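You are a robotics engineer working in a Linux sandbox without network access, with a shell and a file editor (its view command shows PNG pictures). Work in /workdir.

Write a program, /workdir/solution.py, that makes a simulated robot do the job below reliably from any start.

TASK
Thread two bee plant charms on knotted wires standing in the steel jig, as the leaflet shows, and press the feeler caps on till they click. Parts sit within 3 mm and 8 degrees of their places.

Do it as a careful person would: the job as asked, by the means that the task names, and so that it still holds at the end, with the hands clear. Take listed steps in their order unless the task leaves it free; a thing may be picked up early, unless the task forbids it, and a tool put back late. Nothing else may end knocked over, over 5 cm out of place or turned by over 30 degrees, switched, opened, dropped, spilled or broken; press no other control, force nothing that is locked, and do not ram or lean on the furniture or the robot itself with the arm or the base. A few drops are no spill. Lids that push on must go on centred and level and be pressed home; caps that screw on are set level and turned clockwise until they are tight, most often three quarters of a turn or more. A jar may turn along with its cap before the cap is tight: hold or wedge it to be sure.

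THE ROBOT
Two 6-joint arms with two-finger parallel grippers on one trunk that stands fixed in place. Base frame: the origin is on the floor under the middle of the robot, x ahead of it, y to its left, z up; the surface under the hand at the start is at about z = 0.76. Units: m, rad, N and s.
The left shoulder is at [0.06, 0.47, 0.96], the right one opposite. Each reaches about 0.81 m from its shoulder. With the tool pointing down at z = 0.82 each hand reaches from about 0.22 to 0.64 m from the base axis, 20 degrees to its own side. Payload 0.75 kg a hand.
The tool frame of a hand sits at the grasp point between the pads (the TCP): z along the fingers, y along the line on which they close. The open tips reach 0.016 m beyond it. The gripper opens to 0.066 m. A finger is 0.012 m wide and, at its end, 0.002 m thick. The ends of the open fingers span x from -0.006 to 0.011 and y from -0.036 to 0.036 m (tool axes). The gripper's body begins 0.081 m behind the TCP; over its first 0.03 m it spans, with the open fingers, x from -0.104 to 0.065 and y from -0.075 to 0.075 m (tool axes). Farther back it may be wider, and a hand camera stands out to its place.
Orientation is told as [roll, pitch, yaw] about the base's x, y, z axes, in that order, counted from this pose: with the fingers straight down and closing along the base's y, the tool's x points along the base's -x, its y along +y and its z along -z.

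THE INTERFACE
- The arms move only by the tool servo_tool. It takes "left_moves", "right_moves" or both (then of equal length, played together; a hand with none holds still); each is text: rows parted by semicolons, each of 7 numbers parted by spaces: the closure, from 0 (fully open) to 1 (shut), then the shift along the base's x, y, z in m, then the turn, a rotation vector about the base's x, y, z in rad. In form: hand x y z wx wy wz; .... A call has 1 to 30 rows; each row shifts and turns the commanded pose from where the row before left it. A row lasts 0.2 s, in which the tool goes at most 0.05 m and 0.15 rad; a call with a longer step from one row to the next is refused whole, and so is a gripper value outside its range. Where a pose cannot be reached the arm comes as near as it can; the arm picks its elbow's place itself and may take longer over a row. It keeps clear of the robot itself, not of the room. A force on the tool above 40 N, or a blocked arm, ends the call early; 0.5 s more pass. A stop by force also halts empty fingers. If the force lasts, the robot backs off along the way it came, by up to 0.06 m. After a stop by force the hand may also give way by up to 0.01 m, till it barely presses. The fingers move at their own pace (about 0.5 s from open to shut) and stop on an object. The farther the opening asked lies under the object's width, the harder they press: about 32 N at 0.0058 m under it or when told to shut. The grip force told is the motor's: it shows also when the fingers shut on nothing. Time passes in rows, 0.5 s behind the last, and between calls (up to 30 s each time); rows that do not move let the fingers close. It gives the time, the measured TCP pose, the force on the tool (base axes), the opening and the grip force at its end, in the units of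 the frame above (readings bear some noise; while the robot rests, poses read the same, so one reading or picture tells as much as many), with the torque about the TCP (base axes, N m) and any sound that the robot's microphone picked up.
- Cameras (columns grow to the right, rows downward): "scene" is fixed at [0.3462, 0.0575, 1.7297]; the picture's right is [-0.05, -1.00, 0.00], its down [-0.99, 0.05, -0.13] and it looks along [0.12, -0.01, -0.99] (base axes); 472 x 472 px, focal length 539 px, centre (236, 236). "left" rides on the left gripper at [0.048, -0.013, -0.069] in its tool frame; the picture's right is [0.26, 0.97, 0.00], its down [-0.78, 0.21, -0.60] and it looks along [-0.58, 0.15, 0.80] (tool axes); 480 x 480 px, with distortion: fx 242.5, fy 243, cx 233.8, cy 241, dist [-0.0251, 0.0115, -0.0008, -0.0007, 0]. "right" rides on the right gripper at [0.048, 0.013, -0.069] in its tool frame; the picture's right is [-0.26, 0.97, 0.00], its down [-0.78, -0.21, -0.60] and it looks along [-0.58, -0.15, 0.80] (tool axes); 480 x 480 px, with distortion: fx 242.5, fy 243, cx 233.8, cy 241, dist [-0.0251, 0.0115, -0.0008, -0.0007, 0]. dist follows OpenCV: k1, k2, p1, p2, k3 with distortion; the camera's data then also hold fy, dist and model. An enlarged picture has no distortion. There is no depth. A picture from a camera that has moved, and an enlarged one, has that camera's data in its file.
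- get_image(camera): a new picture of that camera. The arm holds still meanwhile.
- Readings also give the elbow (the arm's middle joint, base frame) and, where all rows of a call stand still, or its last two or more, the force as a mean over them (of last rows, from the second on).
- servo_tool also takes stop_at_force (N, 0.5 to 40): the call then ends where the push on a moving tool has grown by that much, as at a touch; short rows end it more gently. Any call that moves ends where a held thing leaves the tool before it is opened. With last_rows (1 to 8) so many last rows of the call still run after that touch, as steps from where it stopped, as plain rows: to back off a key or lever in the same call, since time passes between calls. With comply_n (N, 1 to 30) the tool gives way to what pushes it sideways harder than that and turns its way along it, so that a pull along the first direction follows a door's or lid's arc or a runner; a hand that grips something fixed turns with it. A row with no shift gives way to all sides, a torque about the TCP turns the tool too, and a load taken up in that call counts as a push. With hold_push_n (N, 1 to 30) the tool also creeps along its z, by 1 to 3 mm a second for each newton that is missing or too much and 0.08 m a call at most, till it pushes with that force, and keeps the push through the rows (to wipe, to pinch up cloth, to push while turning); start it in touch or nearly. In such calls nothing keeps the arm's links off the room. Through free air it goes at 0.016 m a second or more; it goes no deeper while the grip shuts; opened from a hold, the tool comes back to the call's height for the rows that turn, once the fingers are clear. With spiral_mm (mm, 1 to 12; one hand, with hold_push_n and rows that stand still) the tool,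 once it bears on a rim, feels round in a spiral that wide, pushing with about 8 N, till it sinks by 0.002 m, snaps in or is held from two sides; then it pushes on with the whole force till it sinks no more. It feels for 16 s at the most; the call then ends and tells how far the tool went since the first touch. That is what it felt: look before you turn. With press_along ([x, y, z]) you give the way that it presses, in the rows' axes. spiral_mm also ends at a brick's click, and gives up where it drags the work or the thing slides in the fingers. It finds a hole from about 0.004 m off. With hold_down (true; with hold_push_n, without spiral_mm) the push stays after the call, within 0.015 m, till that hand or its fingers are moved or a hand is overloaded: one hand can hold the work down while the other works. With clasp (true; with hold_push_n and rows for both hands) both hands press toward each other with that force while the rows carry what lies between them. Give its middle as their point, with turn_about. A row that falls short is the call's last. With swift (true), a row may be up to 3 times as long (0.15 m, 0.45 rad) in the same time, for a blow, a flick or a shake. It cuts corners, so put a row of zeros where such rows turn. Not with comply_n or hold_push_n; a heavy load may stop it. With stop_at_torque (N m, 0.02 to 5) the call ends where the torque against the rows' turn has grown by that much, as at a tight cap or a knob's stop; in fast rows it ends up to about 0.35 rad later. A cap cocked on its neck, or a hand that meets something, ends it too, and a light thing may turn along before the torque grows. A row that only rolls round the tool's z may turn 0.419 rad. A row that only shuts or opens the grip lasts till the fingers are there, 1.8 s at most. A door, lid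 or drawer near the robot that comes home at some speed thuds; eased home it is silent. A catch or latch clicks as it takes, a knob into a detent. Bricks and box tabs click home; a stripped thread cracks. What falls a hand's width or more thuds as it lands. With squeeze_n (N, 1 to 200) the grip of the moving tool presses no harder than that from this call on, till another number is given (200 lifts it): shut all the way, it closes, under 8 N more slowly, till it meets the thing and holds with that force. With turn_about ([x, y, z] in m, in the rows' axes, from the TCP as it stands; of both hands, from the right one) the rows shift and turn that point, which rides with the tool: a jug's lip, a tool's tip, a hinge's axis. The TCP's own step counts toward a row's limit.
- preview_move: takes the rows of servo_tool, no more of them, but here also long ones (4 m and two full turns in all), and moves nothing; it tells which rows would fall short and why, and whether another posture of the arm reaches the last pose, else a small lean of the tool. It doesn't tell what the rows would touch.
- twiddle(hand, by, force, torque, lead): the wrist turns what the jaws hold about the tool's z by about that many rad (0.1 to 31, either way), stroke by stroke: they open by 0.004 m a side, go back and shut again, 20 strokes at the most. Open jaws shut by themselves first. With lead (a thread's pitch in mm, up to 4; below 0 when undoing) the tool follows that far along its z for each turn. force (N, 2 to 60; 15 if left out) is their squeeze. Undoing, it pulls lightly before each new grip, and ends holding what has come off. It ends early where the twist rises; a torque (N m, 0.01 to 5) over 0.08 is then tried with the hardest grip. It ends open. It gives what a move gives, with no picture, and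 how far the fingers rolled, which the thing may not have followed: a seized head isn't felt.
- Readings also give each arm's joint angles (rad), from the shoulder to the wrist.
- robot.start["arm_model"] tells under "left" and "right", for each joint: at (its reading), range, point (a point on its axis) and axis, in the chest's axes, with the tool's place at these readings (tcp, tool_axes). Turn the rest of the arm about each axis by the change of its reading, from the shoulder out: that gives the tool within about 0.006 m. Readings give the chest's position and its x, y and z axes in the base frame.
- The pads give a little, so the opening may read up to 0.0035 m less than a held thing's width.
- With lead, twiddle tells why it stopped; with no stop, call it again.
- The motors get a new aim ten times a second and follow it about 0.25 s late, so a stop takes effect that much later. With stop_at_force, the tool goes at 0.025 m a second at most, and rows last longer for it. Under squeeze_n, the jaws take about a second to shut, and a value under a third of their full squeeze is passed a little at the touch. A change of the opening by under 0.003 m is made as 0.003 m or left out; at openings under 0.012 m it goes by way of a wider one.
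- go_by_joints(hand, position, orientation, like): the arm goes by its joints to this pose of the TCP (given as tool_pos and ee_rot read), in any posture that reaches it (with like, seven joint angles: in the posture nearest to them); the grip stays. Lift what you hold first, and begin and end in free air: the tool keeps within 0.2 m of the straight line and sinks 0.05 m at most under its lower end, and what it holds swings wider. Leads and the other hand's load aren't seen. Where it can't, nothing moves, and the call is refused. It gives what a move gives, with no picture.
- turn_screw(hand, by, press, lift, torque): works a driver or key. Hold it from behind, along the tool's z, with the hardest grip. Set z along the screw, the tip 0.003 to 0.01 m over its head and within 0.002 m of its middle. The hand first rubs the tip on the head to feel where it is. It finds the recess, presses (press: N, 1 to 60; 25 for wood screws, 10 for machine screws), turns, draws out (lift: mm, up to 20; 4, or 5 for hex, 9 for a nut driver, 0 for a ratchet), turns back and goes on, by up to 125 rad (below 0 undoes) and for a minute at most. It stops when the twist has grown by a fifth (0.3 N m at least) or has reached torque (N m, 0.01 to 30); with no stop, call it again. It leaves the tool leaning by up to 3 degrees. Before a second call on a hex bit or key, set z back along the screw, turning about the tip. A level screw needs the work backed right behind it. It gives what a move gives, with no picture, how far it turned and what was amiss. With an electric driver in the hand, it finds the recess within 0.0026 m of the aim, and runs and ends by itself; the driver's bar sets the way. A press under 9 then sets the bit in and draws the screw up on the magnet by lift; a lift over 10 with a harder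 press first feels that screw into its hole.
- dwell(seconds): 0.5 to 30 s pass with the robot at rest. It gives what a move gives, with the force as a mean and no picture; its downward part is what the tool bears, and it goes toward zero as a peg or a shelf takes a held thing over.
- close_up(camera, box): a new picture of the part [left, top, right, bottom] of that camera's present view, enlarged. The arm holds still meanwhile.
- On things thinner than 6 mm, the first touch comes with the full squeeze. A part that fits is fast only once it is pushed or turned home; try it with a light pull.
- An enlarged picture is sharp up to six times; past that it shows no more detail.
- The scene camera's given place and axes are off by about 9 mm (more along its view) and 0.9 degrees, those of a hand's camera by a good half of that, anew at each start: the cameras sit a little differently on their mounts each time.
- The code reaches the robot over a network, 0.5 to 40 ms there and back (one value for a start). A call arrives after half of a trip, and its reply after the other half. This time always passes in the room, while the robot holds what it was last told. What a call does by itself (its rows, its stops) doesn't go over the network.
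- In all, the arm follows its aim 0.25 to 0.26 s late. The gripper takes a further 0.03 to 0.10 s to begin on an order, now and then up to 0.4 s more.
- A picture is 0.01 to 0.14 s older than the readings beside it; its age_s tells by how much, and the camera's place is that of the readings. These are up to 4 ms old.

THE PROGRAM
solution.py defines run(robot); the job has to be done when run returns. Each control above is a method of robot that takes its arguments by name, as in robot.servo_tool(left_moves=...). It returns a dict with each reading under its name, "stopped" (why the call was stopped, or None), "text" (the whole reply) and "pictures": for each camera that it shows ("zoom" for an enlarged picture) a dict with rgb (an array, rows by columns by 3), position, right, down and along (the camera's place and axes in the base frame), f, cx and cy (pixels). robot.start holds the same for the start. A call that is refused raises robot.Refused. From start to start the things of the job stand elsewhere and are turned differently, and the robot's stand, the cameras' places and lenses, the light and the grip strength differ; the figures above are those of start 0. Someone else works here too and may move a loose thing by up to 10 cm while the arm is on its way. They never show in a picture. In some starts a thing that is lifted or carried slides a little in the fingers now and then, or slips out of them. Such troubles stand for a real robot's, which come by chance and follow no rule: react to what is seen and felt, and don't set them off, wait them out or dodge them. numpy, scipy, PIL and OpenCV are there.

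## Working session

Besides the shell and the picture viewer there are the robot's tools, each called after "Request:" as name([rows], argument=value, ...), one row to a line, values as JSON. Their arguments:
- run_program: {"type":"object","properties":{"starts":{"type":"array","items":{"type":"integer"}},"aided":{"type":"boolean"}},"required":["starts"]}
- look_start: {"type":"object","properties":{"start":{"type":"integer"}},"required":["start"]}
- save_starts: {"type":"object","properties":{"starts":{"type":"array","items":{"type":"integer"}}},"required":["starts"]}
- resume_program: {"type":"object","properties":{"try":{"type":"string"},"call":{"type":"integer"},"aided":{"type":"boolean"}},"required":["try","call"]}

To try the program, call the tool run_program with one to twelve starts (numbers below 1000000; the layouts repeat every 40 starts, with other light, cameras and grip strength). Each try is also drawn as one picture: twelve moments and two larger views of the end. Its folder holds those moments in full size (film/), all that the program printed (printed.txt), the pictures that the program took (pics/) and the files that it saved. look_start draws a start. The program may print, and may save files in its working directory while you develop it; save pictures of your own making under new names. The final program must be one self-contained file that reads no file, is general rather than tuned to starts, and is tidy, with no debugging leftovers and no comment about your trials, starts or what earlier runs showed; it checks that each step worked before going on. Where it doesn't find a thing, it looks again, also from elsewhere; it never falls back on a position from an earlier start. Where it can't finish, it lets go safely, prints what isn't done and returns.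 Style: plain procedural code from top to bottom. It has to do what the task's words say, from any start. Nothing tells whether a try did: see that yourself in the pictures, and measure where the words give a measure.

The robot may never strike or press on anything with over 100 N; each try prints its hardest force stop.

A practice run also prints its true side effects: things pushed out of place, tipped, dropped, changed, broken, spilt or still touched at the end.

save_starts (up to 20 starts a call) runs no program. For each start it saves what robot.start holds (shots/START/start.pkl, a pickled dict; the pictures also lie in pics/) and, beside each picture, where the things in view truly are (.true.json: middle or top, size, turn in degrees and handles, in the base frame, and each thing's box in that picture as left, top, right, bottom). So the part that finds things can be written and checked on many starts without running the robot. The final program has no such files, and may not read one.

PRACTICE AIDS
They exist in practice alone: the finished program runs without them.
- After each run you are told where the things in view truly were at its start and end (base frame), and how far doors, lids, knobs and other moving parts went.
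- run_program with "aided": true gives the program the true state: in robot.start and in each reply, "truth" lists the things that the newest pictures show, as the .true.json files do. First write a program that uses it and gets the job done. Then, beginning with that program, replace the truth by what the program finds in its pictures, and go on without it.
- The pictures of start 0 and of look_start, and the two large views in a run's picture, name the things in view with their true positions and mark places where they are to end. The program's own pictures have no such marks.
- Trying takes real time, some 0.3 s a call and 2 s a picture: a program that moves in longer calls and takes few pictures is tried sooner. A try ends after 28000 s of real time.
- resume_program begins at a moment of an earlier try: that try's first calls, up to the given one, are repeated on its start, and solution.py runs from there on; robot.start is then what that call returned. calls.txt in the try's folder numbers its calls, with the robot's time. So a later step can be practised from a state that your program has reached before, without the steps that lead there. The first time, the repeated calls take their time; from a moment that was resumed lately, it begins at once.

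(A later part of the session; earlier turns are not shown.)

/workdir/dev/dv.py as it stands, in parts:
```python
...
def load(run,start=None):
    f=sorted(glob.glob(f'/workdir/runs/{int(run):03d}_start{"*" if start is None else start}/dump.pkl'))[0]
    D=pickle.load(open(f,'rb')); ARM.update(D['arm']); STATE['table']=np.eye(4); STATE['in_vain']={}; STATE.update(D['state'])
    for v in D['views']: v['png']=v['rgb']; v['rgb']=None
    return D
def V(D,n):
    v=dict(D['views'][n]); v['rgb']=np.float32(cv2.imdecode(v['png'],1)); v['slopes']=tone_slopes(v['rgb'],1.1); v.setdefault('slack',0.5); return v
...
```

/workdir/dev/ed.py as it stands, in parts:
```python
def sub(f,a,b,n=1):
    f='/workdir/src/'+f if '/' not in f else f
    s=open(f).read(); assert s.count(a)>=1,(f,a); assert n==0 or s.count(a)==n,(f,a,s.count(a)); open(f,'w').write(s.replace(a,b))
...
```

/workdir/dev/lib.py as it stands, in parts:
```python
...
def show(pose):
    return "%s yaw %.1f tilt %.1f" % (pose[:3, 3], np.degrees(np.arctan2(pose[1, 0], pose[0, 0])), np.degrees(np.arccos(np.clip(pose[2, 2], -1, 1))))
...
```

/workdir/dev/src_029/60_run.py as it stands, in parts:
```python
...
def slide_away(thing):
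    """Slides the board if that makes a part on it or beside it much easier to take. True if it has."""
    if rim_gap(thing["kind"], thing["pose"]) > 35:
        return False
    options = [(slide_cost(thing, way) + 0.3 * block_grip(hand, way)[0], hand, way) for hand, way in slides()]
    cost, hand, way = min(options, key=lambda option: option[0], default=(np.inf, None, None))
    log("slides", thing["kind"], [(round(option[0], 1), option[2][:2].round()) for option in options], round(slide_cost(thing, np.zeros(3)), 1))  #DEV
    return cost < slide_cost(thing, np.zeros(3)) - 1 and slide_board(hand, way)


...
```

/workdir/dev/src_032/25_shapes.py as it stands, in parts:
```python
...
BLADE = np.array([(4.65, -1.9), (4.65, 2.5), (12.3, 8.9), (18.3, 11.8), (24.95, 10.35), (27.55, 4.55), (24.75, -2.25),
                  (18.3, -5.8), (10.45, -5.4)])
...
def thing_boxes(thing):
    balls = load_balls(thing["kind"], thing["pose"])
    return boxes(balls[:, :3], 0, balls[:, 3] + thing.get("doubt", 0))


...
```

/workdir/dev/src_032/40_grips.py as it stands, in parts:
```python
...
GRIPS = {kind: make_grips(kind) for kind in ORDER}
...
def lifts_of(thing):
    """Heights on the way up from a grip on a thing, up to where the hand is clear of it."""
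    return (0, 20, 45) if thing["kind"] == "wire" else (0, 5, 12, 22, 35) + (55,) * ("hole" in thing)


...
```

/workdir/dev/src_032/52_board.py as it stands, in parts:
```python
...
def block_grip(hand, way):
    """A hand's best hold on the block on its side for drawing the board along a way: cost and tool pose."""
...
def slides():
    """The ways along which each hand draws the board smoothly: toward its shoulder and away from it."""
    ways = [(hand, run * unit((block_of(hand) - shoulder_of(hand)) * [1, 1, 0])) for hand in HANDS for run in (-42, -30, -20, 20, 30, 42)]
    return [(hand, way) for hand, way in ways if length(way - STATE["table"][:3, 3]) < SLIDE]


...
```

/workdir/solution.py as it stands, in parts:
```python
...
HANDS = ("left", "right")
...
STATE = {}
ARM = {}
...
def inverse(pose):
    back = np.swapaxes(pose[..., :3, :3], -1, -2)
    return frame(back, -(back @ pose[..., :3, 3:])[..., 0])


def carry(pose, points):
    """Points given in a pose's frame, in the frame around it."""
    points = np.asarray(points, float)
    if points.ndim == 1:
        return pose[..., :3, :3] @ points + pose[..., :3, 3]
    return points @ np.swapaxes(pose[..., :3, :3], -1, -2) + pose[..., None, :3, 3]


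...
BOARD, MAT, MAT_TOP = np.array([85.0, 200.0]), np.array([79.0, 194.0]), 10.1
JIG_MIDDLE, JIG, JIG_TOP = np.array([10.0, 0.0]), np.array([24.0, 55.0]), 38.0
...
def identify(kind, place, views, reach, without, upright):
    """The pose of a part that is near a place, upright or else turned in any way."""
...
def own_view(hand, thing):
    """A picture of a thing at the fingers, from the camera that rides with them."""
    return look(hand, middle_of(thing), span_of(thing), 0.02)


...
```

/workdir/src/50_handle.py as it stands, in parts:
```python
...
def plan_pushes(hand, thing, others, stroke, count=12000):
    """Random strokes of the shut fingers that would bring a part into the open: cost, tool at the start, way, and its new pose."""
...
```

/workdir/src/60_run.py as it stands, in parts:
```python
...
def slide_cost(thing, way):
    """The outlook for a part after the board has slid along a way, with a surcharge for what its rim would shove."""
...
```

```bash
cd /workdir; cat src/52_board.py; sed -n '/^def fault_of/,$p' src/55_thread.py
```

```text
# ---------------------------------------------------------------- sliding the board away from parts at its rim

SLIDE = 37.0  # the board stays within this distance of where it was found
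GIVE = 7.0  # how much less the board slides than the joints tell, as the arm bends


def on_table(thing):
    return (np.abs(thing["pose"][:2, 3]) > BOARD).any()


def rim_gap(kind, pose):
    """How far a part on the table is from the board's rim."""
    balls = load_balls(kind, pose)
    return ((np.abs(balls[:, :2]) - BOARD).max(1) - balls[:, 3]).min()


def shift_world(change):
    """Notes that all but the board and its load has moved, as seen from the board. Its rim shoves parts that it meets."""
    STATE["table"] = change @ STATE["table"]
    for hand in HANDS:
        ARM[hand]["base"] = change @ ARM[hand]["base"]
    for thing in STATE["things"]:
        pose, shoved = thing["pose"].copy(), 0
        if on_table(thing):
            back, least = unit(pose[:3, 3] - carry(change, pose[:3, 3])), min(rim_gap(thing["kind"], pose), 0)
            pose = change @ pose
            while rim_gap(thing["kind"], pose) < least - 1 and shoved < 2 * SLIDE:
                pose, shoved = shift(back) @ pose, shoved + 1
        thing.update(pose=pose, shoved=shoved)


def note_slide(change):
    """Like shift_world(), and the loose parts have to be looked at again."""
    shift_world(change)
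    log("  board now", show(inverse(STATE["table"])), [(thing["kind"], thing["shoved"]) for thing in STATE["things"] if thing["shoved"]])  #DEV
    for thing in STATE["things"]:
        if "hole" not in thing:
            thing["doubt"] = max(thing["doubt"], 2 + 3 * on_table(thing) + 5 * (thing["shoved"] > 0))


def follow_board(views):
    """Notes how far the board has slid unawares, by some whole pictures, and returns them with their poses set right."""
    rows, misses, trust = [], [], 1
    for view in views:
        if fit := search_board(view):
            x, y = view["pose"][:2, 3]
            rows.append(fit[1][:, 2:5] @ [[1, 0, 0], [-y, 1, 0], [x, 0, 1]])
            misses.append(fit[1] @ twist_between(view["pose"], fit[0]))
    if len(rows) < 3:
        return views
    for slack in (60, 30, 15, 8, 5, 5):
        turn, x, y = motion = np.linalg.lstsq(np.vstack(np.multiply(rows, trust)), np.multiply(np.array(misses)[..., None], trust).ravel(), rcond=None)[0]
        trust = 1 / (1 + (length(misses - rows @ motion)[:, None, None] / slack) ** 2)
    log("  follow", round(np.degrees(turn), 2), round(x, 1), round(y, 1), length(misses - rows @ motion).round(1))  #DEV
    change = shift([x, y, 0]) @ spin(2, turn)
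    if length(motion * [BOARD[1], 1, 1]) < 2:
        return views
    note_slide(change)
    return [dict(view, pose=change @ view["pose"]) for view in views]


def block_of(hand):
    return np.r_[BLOCKS[HANDS.index(hand)], BLOCK_TOP - 10]


def block_grip(hand, way):
    """A hand's best hold on the block on its side for drawing the board along a way: cost and tool pose."""
    x, y, heading, lean, roll = (column.ravel() for column in np.meshgrid([-6, -3, 0], [-6, 0, 6], [0, 90, -90], np.arange(0, 61, 10), [0, 180]))
    tools = pointing(block_of(hand) + np.c_[x, y, 0 * x], heading, lean, roll) @ shift(-PAD)
    tools = tools[np.where(heading == 0, y == 0, x == 0)]
    costs = reach_cost(hand, tools, np.full(len(tools), 34), surroundings(STATE["things"]), (0, 12, 35), (1.5, 5))
    costs += strain(joints_for(hand, shift(way) @ tools))
    return costs.min(), tools[costs.argmin()]


def slides():
    """The ways along which each hand draws the board smoothly: toward its shoulder and away from it."""
    ways = [(hand, run * unit((block_of(hand) - shoulder_of(hand)) * [1, 1, 0])) for hand in HANDS for run in (-42, -30, -20, 20, 30, 42)]
    return [(hand, way) for hand, way in ways if length(way - STATE["table"][:3, 3]) < SLIDE]


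def drag(hand, way):
    """Draws what the fingers hold slowly along a way, with no more than a moderate force."""
    arm, goal = ARM[hand], tool_pose(hand)[:3, 3] + way + GIVE * unit(way)
    for _ in range(25):
        left = goal - tool_pose(hand)[:3, 3]
        log("   drag", left, round(np.degrees(yaw_of(tool_pose(hand))), 1), STATE["reply"][hand + "_force"], STATE["reply"][hand + "_torque"], arm["opening"])  #DEV
        if left @ unit(way) < 2 or length(STATE["reply"][hand + "_force"]) > 32:
            break
        step = 4 * unit(unit(way) + np.clip(left[2] / 8, -0.5, 0.5) * UP)
        aim = solve_joints(hand, shift(step @ arm["base"][:3, :3]) @ links(hand, arm["aim"])[2])
        if np.isnan(aim).any() or not send_aims(hand, np.linspace(arm["aim"], aim, 5)[1:]):
            break
    relax(hand)


def slide_board(hand, way):
    """Slides the board along a way by one of its blocks and finds it anew. False if the hand doesn't get there."""
    cost, tool = block_grip(hand, way)
    log("SLIDE", way, hand, round(cost, 1), carry(tool, PAD), "tool z", tool[:3, 2], "x", tool[:3, 0])  #DEV
    park(OTHER[hand])
    shape_fingers(hand, 34)
    if not travel(hand, joints_for(hand, shift(35 * UP) @ tool)):
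        return False
    straight(hand, shift(18 * UP) @ tool)
    glide(hand, PAD, carry(tool, PAD), 4, 1.5, -UP)
    set_fingers(hand, 0)
    before = tool_pose(hand)
    log("  block", carry(before, PAD), ARM[hand]["opening"])  #DEV
    if 18 < ARM[hand]["opening"] < 25:
        drag(hand, way)
    turn = spin(2, twist_between(tool_pose(hand), before)[2])
    note_slide(shift((before[:3, 3] - carry(turn, tool_pose(hand)[:3, 3])) * [1, 1, 0]) @ turn)
    set_fingers(hand, 36)
    withdraw(hand)
    follow_board(survey_views())
    return True
def fault_of(thing, turn, height, aside):
    """What is wrong with a threaded part, given how many degrees and mm it may be off; None if nothing is."""
    high, lean = thing["pose"][2, 3] - SEATS[thing["kind"]], length(thing.get("aside", [0]))
    if thing["kind"] == "cap" and thing["hole"] not in STATE["capped"]:
        return "has not clicked"
    if upside_down(thing):
        return "is upside down"
    if abs(np.degrees(wrong_turn(thing))) > turn:
        return "is turned by %.0f degrees" % np.degrees(wrong_turn(thing))
    if high > height:
        return "sits %.1f mm too high" % high
    return "stands %.1f mm aside" % lean if lean > aside else None


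def righted(thing):
    """The pose of a threaded part when it is turned right, or as far toward that as one grip allows."""
    return nudged(thing["pose"], np.r_[-np.clip(wrong_turn(thing), -0.7, 0.7) * UP, 0, 0, 0])


def righting_cost(hand, thing, costs, grips, openings):
    """For each grip on a threaded part, the cost of shutting the fingers, turning it right and going up from there."""
    usable, found = np.isfinite(costs) & GRIPS[thing["kind"]]["free"], np.full(len(costs), np.inf)
    things = surroundings([other for other in all_but(thing) if other is not stack(thing["hole"])[0]])
    stages = ((thing["pose"], GRIPS[thing["kind"]]["width"], (0,), (-0.3, 2)), (righted(thing), openings, lifts_of(thing), (0.4, 7)))
    found[usable] = sum(np.minimum(reach_cost(hand, pose @ inverse(grips[usable]), widths[usable], things, lifts, need), 6)
                        for pose, widths, lifts, need in stages)
    return found


def stand_up(hand, cap, place):
    """Draws a lightly held cap from the place where it leant to just past the upright, where its wire then rests."""
    heading = -unit(cap["aside"])
    glide(hand, cap["grip"][:3, 3], place - cap.pop("aside") + REST * heading + 0.7 * UP, 1.6, 0.4, heading)
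    log("  stood", cap["pose"][:3, 3] - place, heading)  #DEV


def reseat(hand, thing):
    """Turns a threaded part that is held again to where the leaflet shows it, sets it home and lets go."""
    place, views, rolls = thing["pose"][:3, 3], [own_view(hand, thing)], np.arange(-3, 4) * 0.2  # it may roll between the closing fingers
    fits = [refit(thing, views, 1, 0.05 if roll else 0.015, thing["pose"] @ spin(2, roll)) for roll in rolls]
    fit = fits[np.argmax([fit["evidence"] for fit in fits] - 10.0 * (rolls != 0))]
    if believed(fit, 20):
        regard_as(hand, fit["pose"])
    log("  regripped", show(thing["pose"]), place)  #DEV
    turn = yaw_of(inverse(STATE["jig"]) @ thing["pose"]) - wrong_turn(thing)
    if abs(np.degrees(wrong_turn(thing))) > 2.5:
        straight(hand, righted(thing) @ inverse(thing["grip"]), 3)
    if "aside" in thing:
        stand_up(hand, thing, place)
    set_home(hand, thing, thing["hole"], turn, 0.3)


def take_off(hand, thing):
    """Draws a held part off its wire and lays it down."""
    rise = SEATS["wire"] + 10 - SEATS[thing["kind"]]
    move_off(hand, (rise + 15) * UP, rise)
    hole = thing.pop("hole")
    log("  taken off", show(thing["pose"]))  #DEV
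    if ARM[hand]["held"]:
        lay_down(hand, hole)
    find_jig()


def mend(thing):
    """Takes hold of a threaded part again, and sets it right and looks at it, or takes it off if it is upside down."""
    picks = {hand: pick_cost(hand, thing, all_but(thing)) for hand in HANDS}
    cost, hand, number = best_pick(picks, {hand: righting_cost(hand, thing, *picks[hand]) for hand in HANDS})
    STATE["heard"] = ""
    log("reseat", thing["kind"], fault_of(thing, 5, 2.3, 2.5), cost)  #DEV
    if np.isfinite(cost) and grasp(hand, thing, picks, number):
        if upside_down(thing):
            return take_off(hand, thing)
        reseat(hand, thing)
    STATE["things"] = all_but(thing) + [thing]
    thing["doubt"] = 2
    if not inspect(thing) and thing is stack(thing["hole"])[-1]:
        forget(thing)


def look_at_leans():
    """Notes how far each cap stands aside of its hole, by pictures that show the caps together with the jig."""
    both, views = dict(kind="jig", pose=STATE["jig"] @ shift(50 * UP), doubt=15), []
    for hand in HANDS:
        park(OTHER[hand])
        for _ in range(2):
            views += look_from_elsewhere(hand, both, eyes_of(views), (15, 40), np.zeros(3), 175)
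    for cap in parts("cap", True):
        cap.pop("aside", None)
    if len(views) < 2 or not believed(jig := fit_jig(views, 6), 100):
        return
    views = [dict(moved_view(view, offset, jig["pose"][:3, 3]), slack=0.3) for view, offset in zip(views, jig["offsets"])]
    for cap in parts("cap", True):
        if believed(fit := refit(cap, views, 4, 0.05), 60):
            cap["aside"] = (fit["pose"][:3, 3] - carry(jig["pose"], [0, HOLES[cap["hole"]], 0])) * [1, 1, 0]
            log("LEAN", cap["hole"], cap["aside"], round(length(cap["aside"]), 2), fit["offsets"].ravel(), show(fit["pose"]))  #DEV


def worst_fault(aside):
    """The threaded part that is to be set right first, or None. A cap turns the whole charm along, and wings turn the head."""
    for kind in ("cap", *ORDER[:-1]):
        for thing in parts(kind, True):
            free = kind != "cap" and thing is stack(thing["hole"])[-1]
            if fault_of(thing, 5.5 if free else 6.8, 2.3, aside) and (free or not upside_down(thing)):
                return thing
    return None


def look_over(things):
    """Looks anew at those of some threaded parts whose turn matters."""
    for thing in things:
        if thing["kind"] not in ROUND:
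            thing["doubt"] = 1
            inspect(thing)


def set_right(finished=False):
    """Corrects threaded parts that sit wrongly or have not clicked, and finished charms that lean too far."""
    for attempt in range(12 if finished else 8):
        if finished:
            look_at_leans()
        if hands_full() or not (thing := worst_fault(2.7 if attempt < 7 else np.inf)):
            break
        others = [other for other in stack(thing["hole"]) if other is not thing]
        mend(thing)
        look_over(others)
```

```bash
cd /workdir; printf '\n\n' >> src/52_board.py; cd dev; python - <<'E'
from ed import *
sub('55_thread.py','''    place, views, rolls = thing["pose"][:3, 3], [own_view(hand, thing)], np.arange(-3, 4) * 0.2  # it may roll between the closing fingers
''','''    place, views = thing["pose"][:3, 3], [own_view(hand, thing)]
    rolls = np.arange(-3, 4) * 0.2  # a part may roll between the closing fingers
''')
E
cd ..; ./build.sh final; awk 'length>146 {print FILENAME":"NR": "length": "$0}' solution.py; cd dev; cat > st4.py <<'E'
import dv, lib
from dv import *
lib.mark=lambda *a:None; lib.log=lambda *a:None
D=load(32,71)
for n in (236,267,272,282):
    vs=[V(D,k) for k in (n-2,n-1)]
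    for h in HANDS: ARM[h].update(vs[0]['cal'][h])
    pose=[mk for mk in D['views'][n-1]['marks'] if mk[0]=='head'][0][1]
    STATE['things']=[]
    f=identify('head',pose[:3,3]+[1,-1,0.5],vs,(5,5,3),[],True)
    print(n,show(f['pose']),round(f['evidence']),round(f['lead']),round(f['eyes']),f['scores'])
E
python st4.py
```

```text
solution.py:888: 151:             balls += [(0, side * y, z, 1.5) for y, z in np.vstack([BLADE, (BLADE + np.roll(BLADE, 1, 0)) / 2, BLADE / 2 + [8, 1.5]]) * 0.94 + [1, 0.2]]
solution.py:1415: 147:         bare = [np.abs(carry(inverse(STATE["table"]), points)[..., :2] - TABLE.mean(0)) < np.ptp(TABLE, axis=0) / 2, np.abs(points[..., :2]) < MAT,
solution.py:1517: 150:         ways = [(spin(2, np.pi / 2 + slant), [[-4.5, 0, 0], [4.5, 0, 0]] @ spin(2, -slant)[:3, :3], 2 * abs(slant), True) for slant in (0, 0.3, -0.3)]
solution.py:1526: 148:     for slant in dict(wire=[0], body=[0, 18, -18, 90, -90], cap=[0, 30, -30, 55, -55], head=[0, 30, -30, 60, -60, 90, -90]).get(kind, [0, 90, -90]):
solution.py:1922: 153:     for run, lifts, around in ((0, lifts_of(thing), np.vstack([things, thing_boxes(thing)])), (stroke / 2, (0,), things), (stroke, (0, 12, 35), things)):
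solution.py:1950: 151:     for push in sorted((push for hand in HANDS for stroke in (12, 24) for push in plan_pushes(hand, thing, others, stroke)), key=lambda push: push[0]):
solution.py:2023: 154:         turn, x, y = motion = np.linalg.lstsq(np.vstack(np.multiply(rows, trust)), np.multiply(np.array(misses)[..., None], trust).ravel(), rcond=None)[0]
solution.py:2420: 148:     options = sorted(((slide_cost(thing, way) + 0.3 * block_grip(hand, way)[0], hand, way) for hand, way in slides()), key=lambda option: option[0])
236 [  8.37 -33.21 121.18] yaw 0.8 tilt 0.5 150 49 38 [0.84 0.77]
267 [ 15.1   35.36 121.72] yaw 6.0 tilt 178.5 159 52 39 [0.86 0.76]
272 [ 10.78  34.83 121.45] yaw 0.2 tilt 179.5 161 48 42 [0.87 0.76]
282 [ 12.83 -31.43 121.16] yaw 1.1 tilt 0.9 172 69 49 [0.86 0.76]
```

```bash
cd /workdir/dev; python - <<'E'
from ed import *
sub('25_shapes.py','''            balls += [(0, side * y, z, 1.5) for y, z in np.vstack([BLADE, (BLADE + np.roll(BLADE, 1, 0)) / 2, BLADE / 2 + [8, 1.5]]) * 0.94 + [1, 0.2]]
''','''            spread = np.vstack([BLADE, (BLADE + np.roll(BLADE, 1, 0)) / 2, BLADE / 2 + [8, 1.5]]) * 0.94 + [1, 0.2]
            balls += [(0, side * y, z, 1.5) for y, z in spread]
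''')
sub('35_survey.py','''/ 2, np.abs(points[..., :2]) < MAT,
                np.abs(carry(inverse(STATE["jig"]), points)[..., :2]) < JIG - 2][number - 1].all(-1)''','''/ 2,
                np.abs(points[..., :2]) < MAT, np.abs(carry(inverse(STATE["jig"]), points)[..., :2]) < JIG - 2][number - 1].all(-1)''')
sub('40_grips.py',''', 2 * abs(slant), True) for slant in (0, 0.3, -0.3)]''',''', 2 * abs(slant), True)
                for slant in (0, 0.3, -0.3)]''')
sub('40_grips.py','''    for slant in dict(wire=[0], body=[0, 18, -18, 90, -90], cap=[0, 30, -30, 55, -55], head=[0, 30, -30, 60, -60, 90, -90]).get(kind, [0, 90, -90]):
''','''    slants = dict(wire=[0], body=[0, 18, -18, 90, -90], cap=[0, 30, -30, 55, -55], head=[0, 30, -30, 60, -60, 90, -90])
    for slant in slants.get(kind, [0, 90, -90]):
''')
sub('50_handle.py','''    for run, lifts, around in ((0, lifts_of(thing), np.vstack([things, thing_boxes(thing)])), (stroke / 2, (0,), things), (stroke, (0, 12, 35), things)):
''','''    stages = ((0, lifts_of(thing), np.vstack([things, thing_boxes(thing)])), (stroke / 2, (0,), things), (stroke, (0, 12, 35), things))
    for run, lifts, around in stages:
''')
sub('50_handle.py','''    for push in sorted((push for hand in HANDS for stroke in (12, 24) for push in plan_pushes(hand, thing, others, stroke)), key=lambda push: push[0]):
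''','''    pushes = [push for hand in HANDS for stroke in (12, 24) for push in plan_pushes(hand, thing, others, stroke)]
    for push in sorted(pushes, key=lambda push: push[0]):
''')
sub('52_board.py','''        turn, x, y = motion = np.linalg.lstsq(np.vstack(np.multiply(rows, trust)), np.multiply(np.array(misses)[..., None], trust).ravel(), rcond=None)[0]
''','''        weighed = np.vstack(np.multiply(rows, trust)), np.multiply(np.array(misses)[..., None], trust).ravel()
        turn, x, y = motion = np.linalg.lstsq(*weighed, rcond=None)[0]
''')
sub('60_run.py','''    options = sorted(((slide_cost(thing, way) + 0.3 * block_grip(hand, way)[0], hand, way) for hand, way in slides()), key=lambda option: option[0])
''','''    options = [(slide_cost(thing, way) + 0.3 * block_grip(hand, way)[0], hand, way) for hand, way in slides()]
    options.sort(key=lambda option: option[0])
''')
E
cd ..; ./build.sh final; python dev/lint.py; awk 'length>146' solution.py | wc -l; python -c "
import sys; sys.path.insert(0,'/workdir'); import solution; print({k:len(v['cost']) for k,v in solution.GRIPS.items()})"; rm -rf dev/src_034; cp -r src dev/src_034; cp solution.py dev/final_034.py; diff -r dev/src_032 src | grep -c '^[<>]'
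```

```text
unused ['make_grips', 'make_shape', 'run']
0
{'wire': 1440, 'tail': 1536, 'body': 3816, 'collar': 1536, 'wings': 1792, 'head': 7296, 'cap': 4544}
145
```

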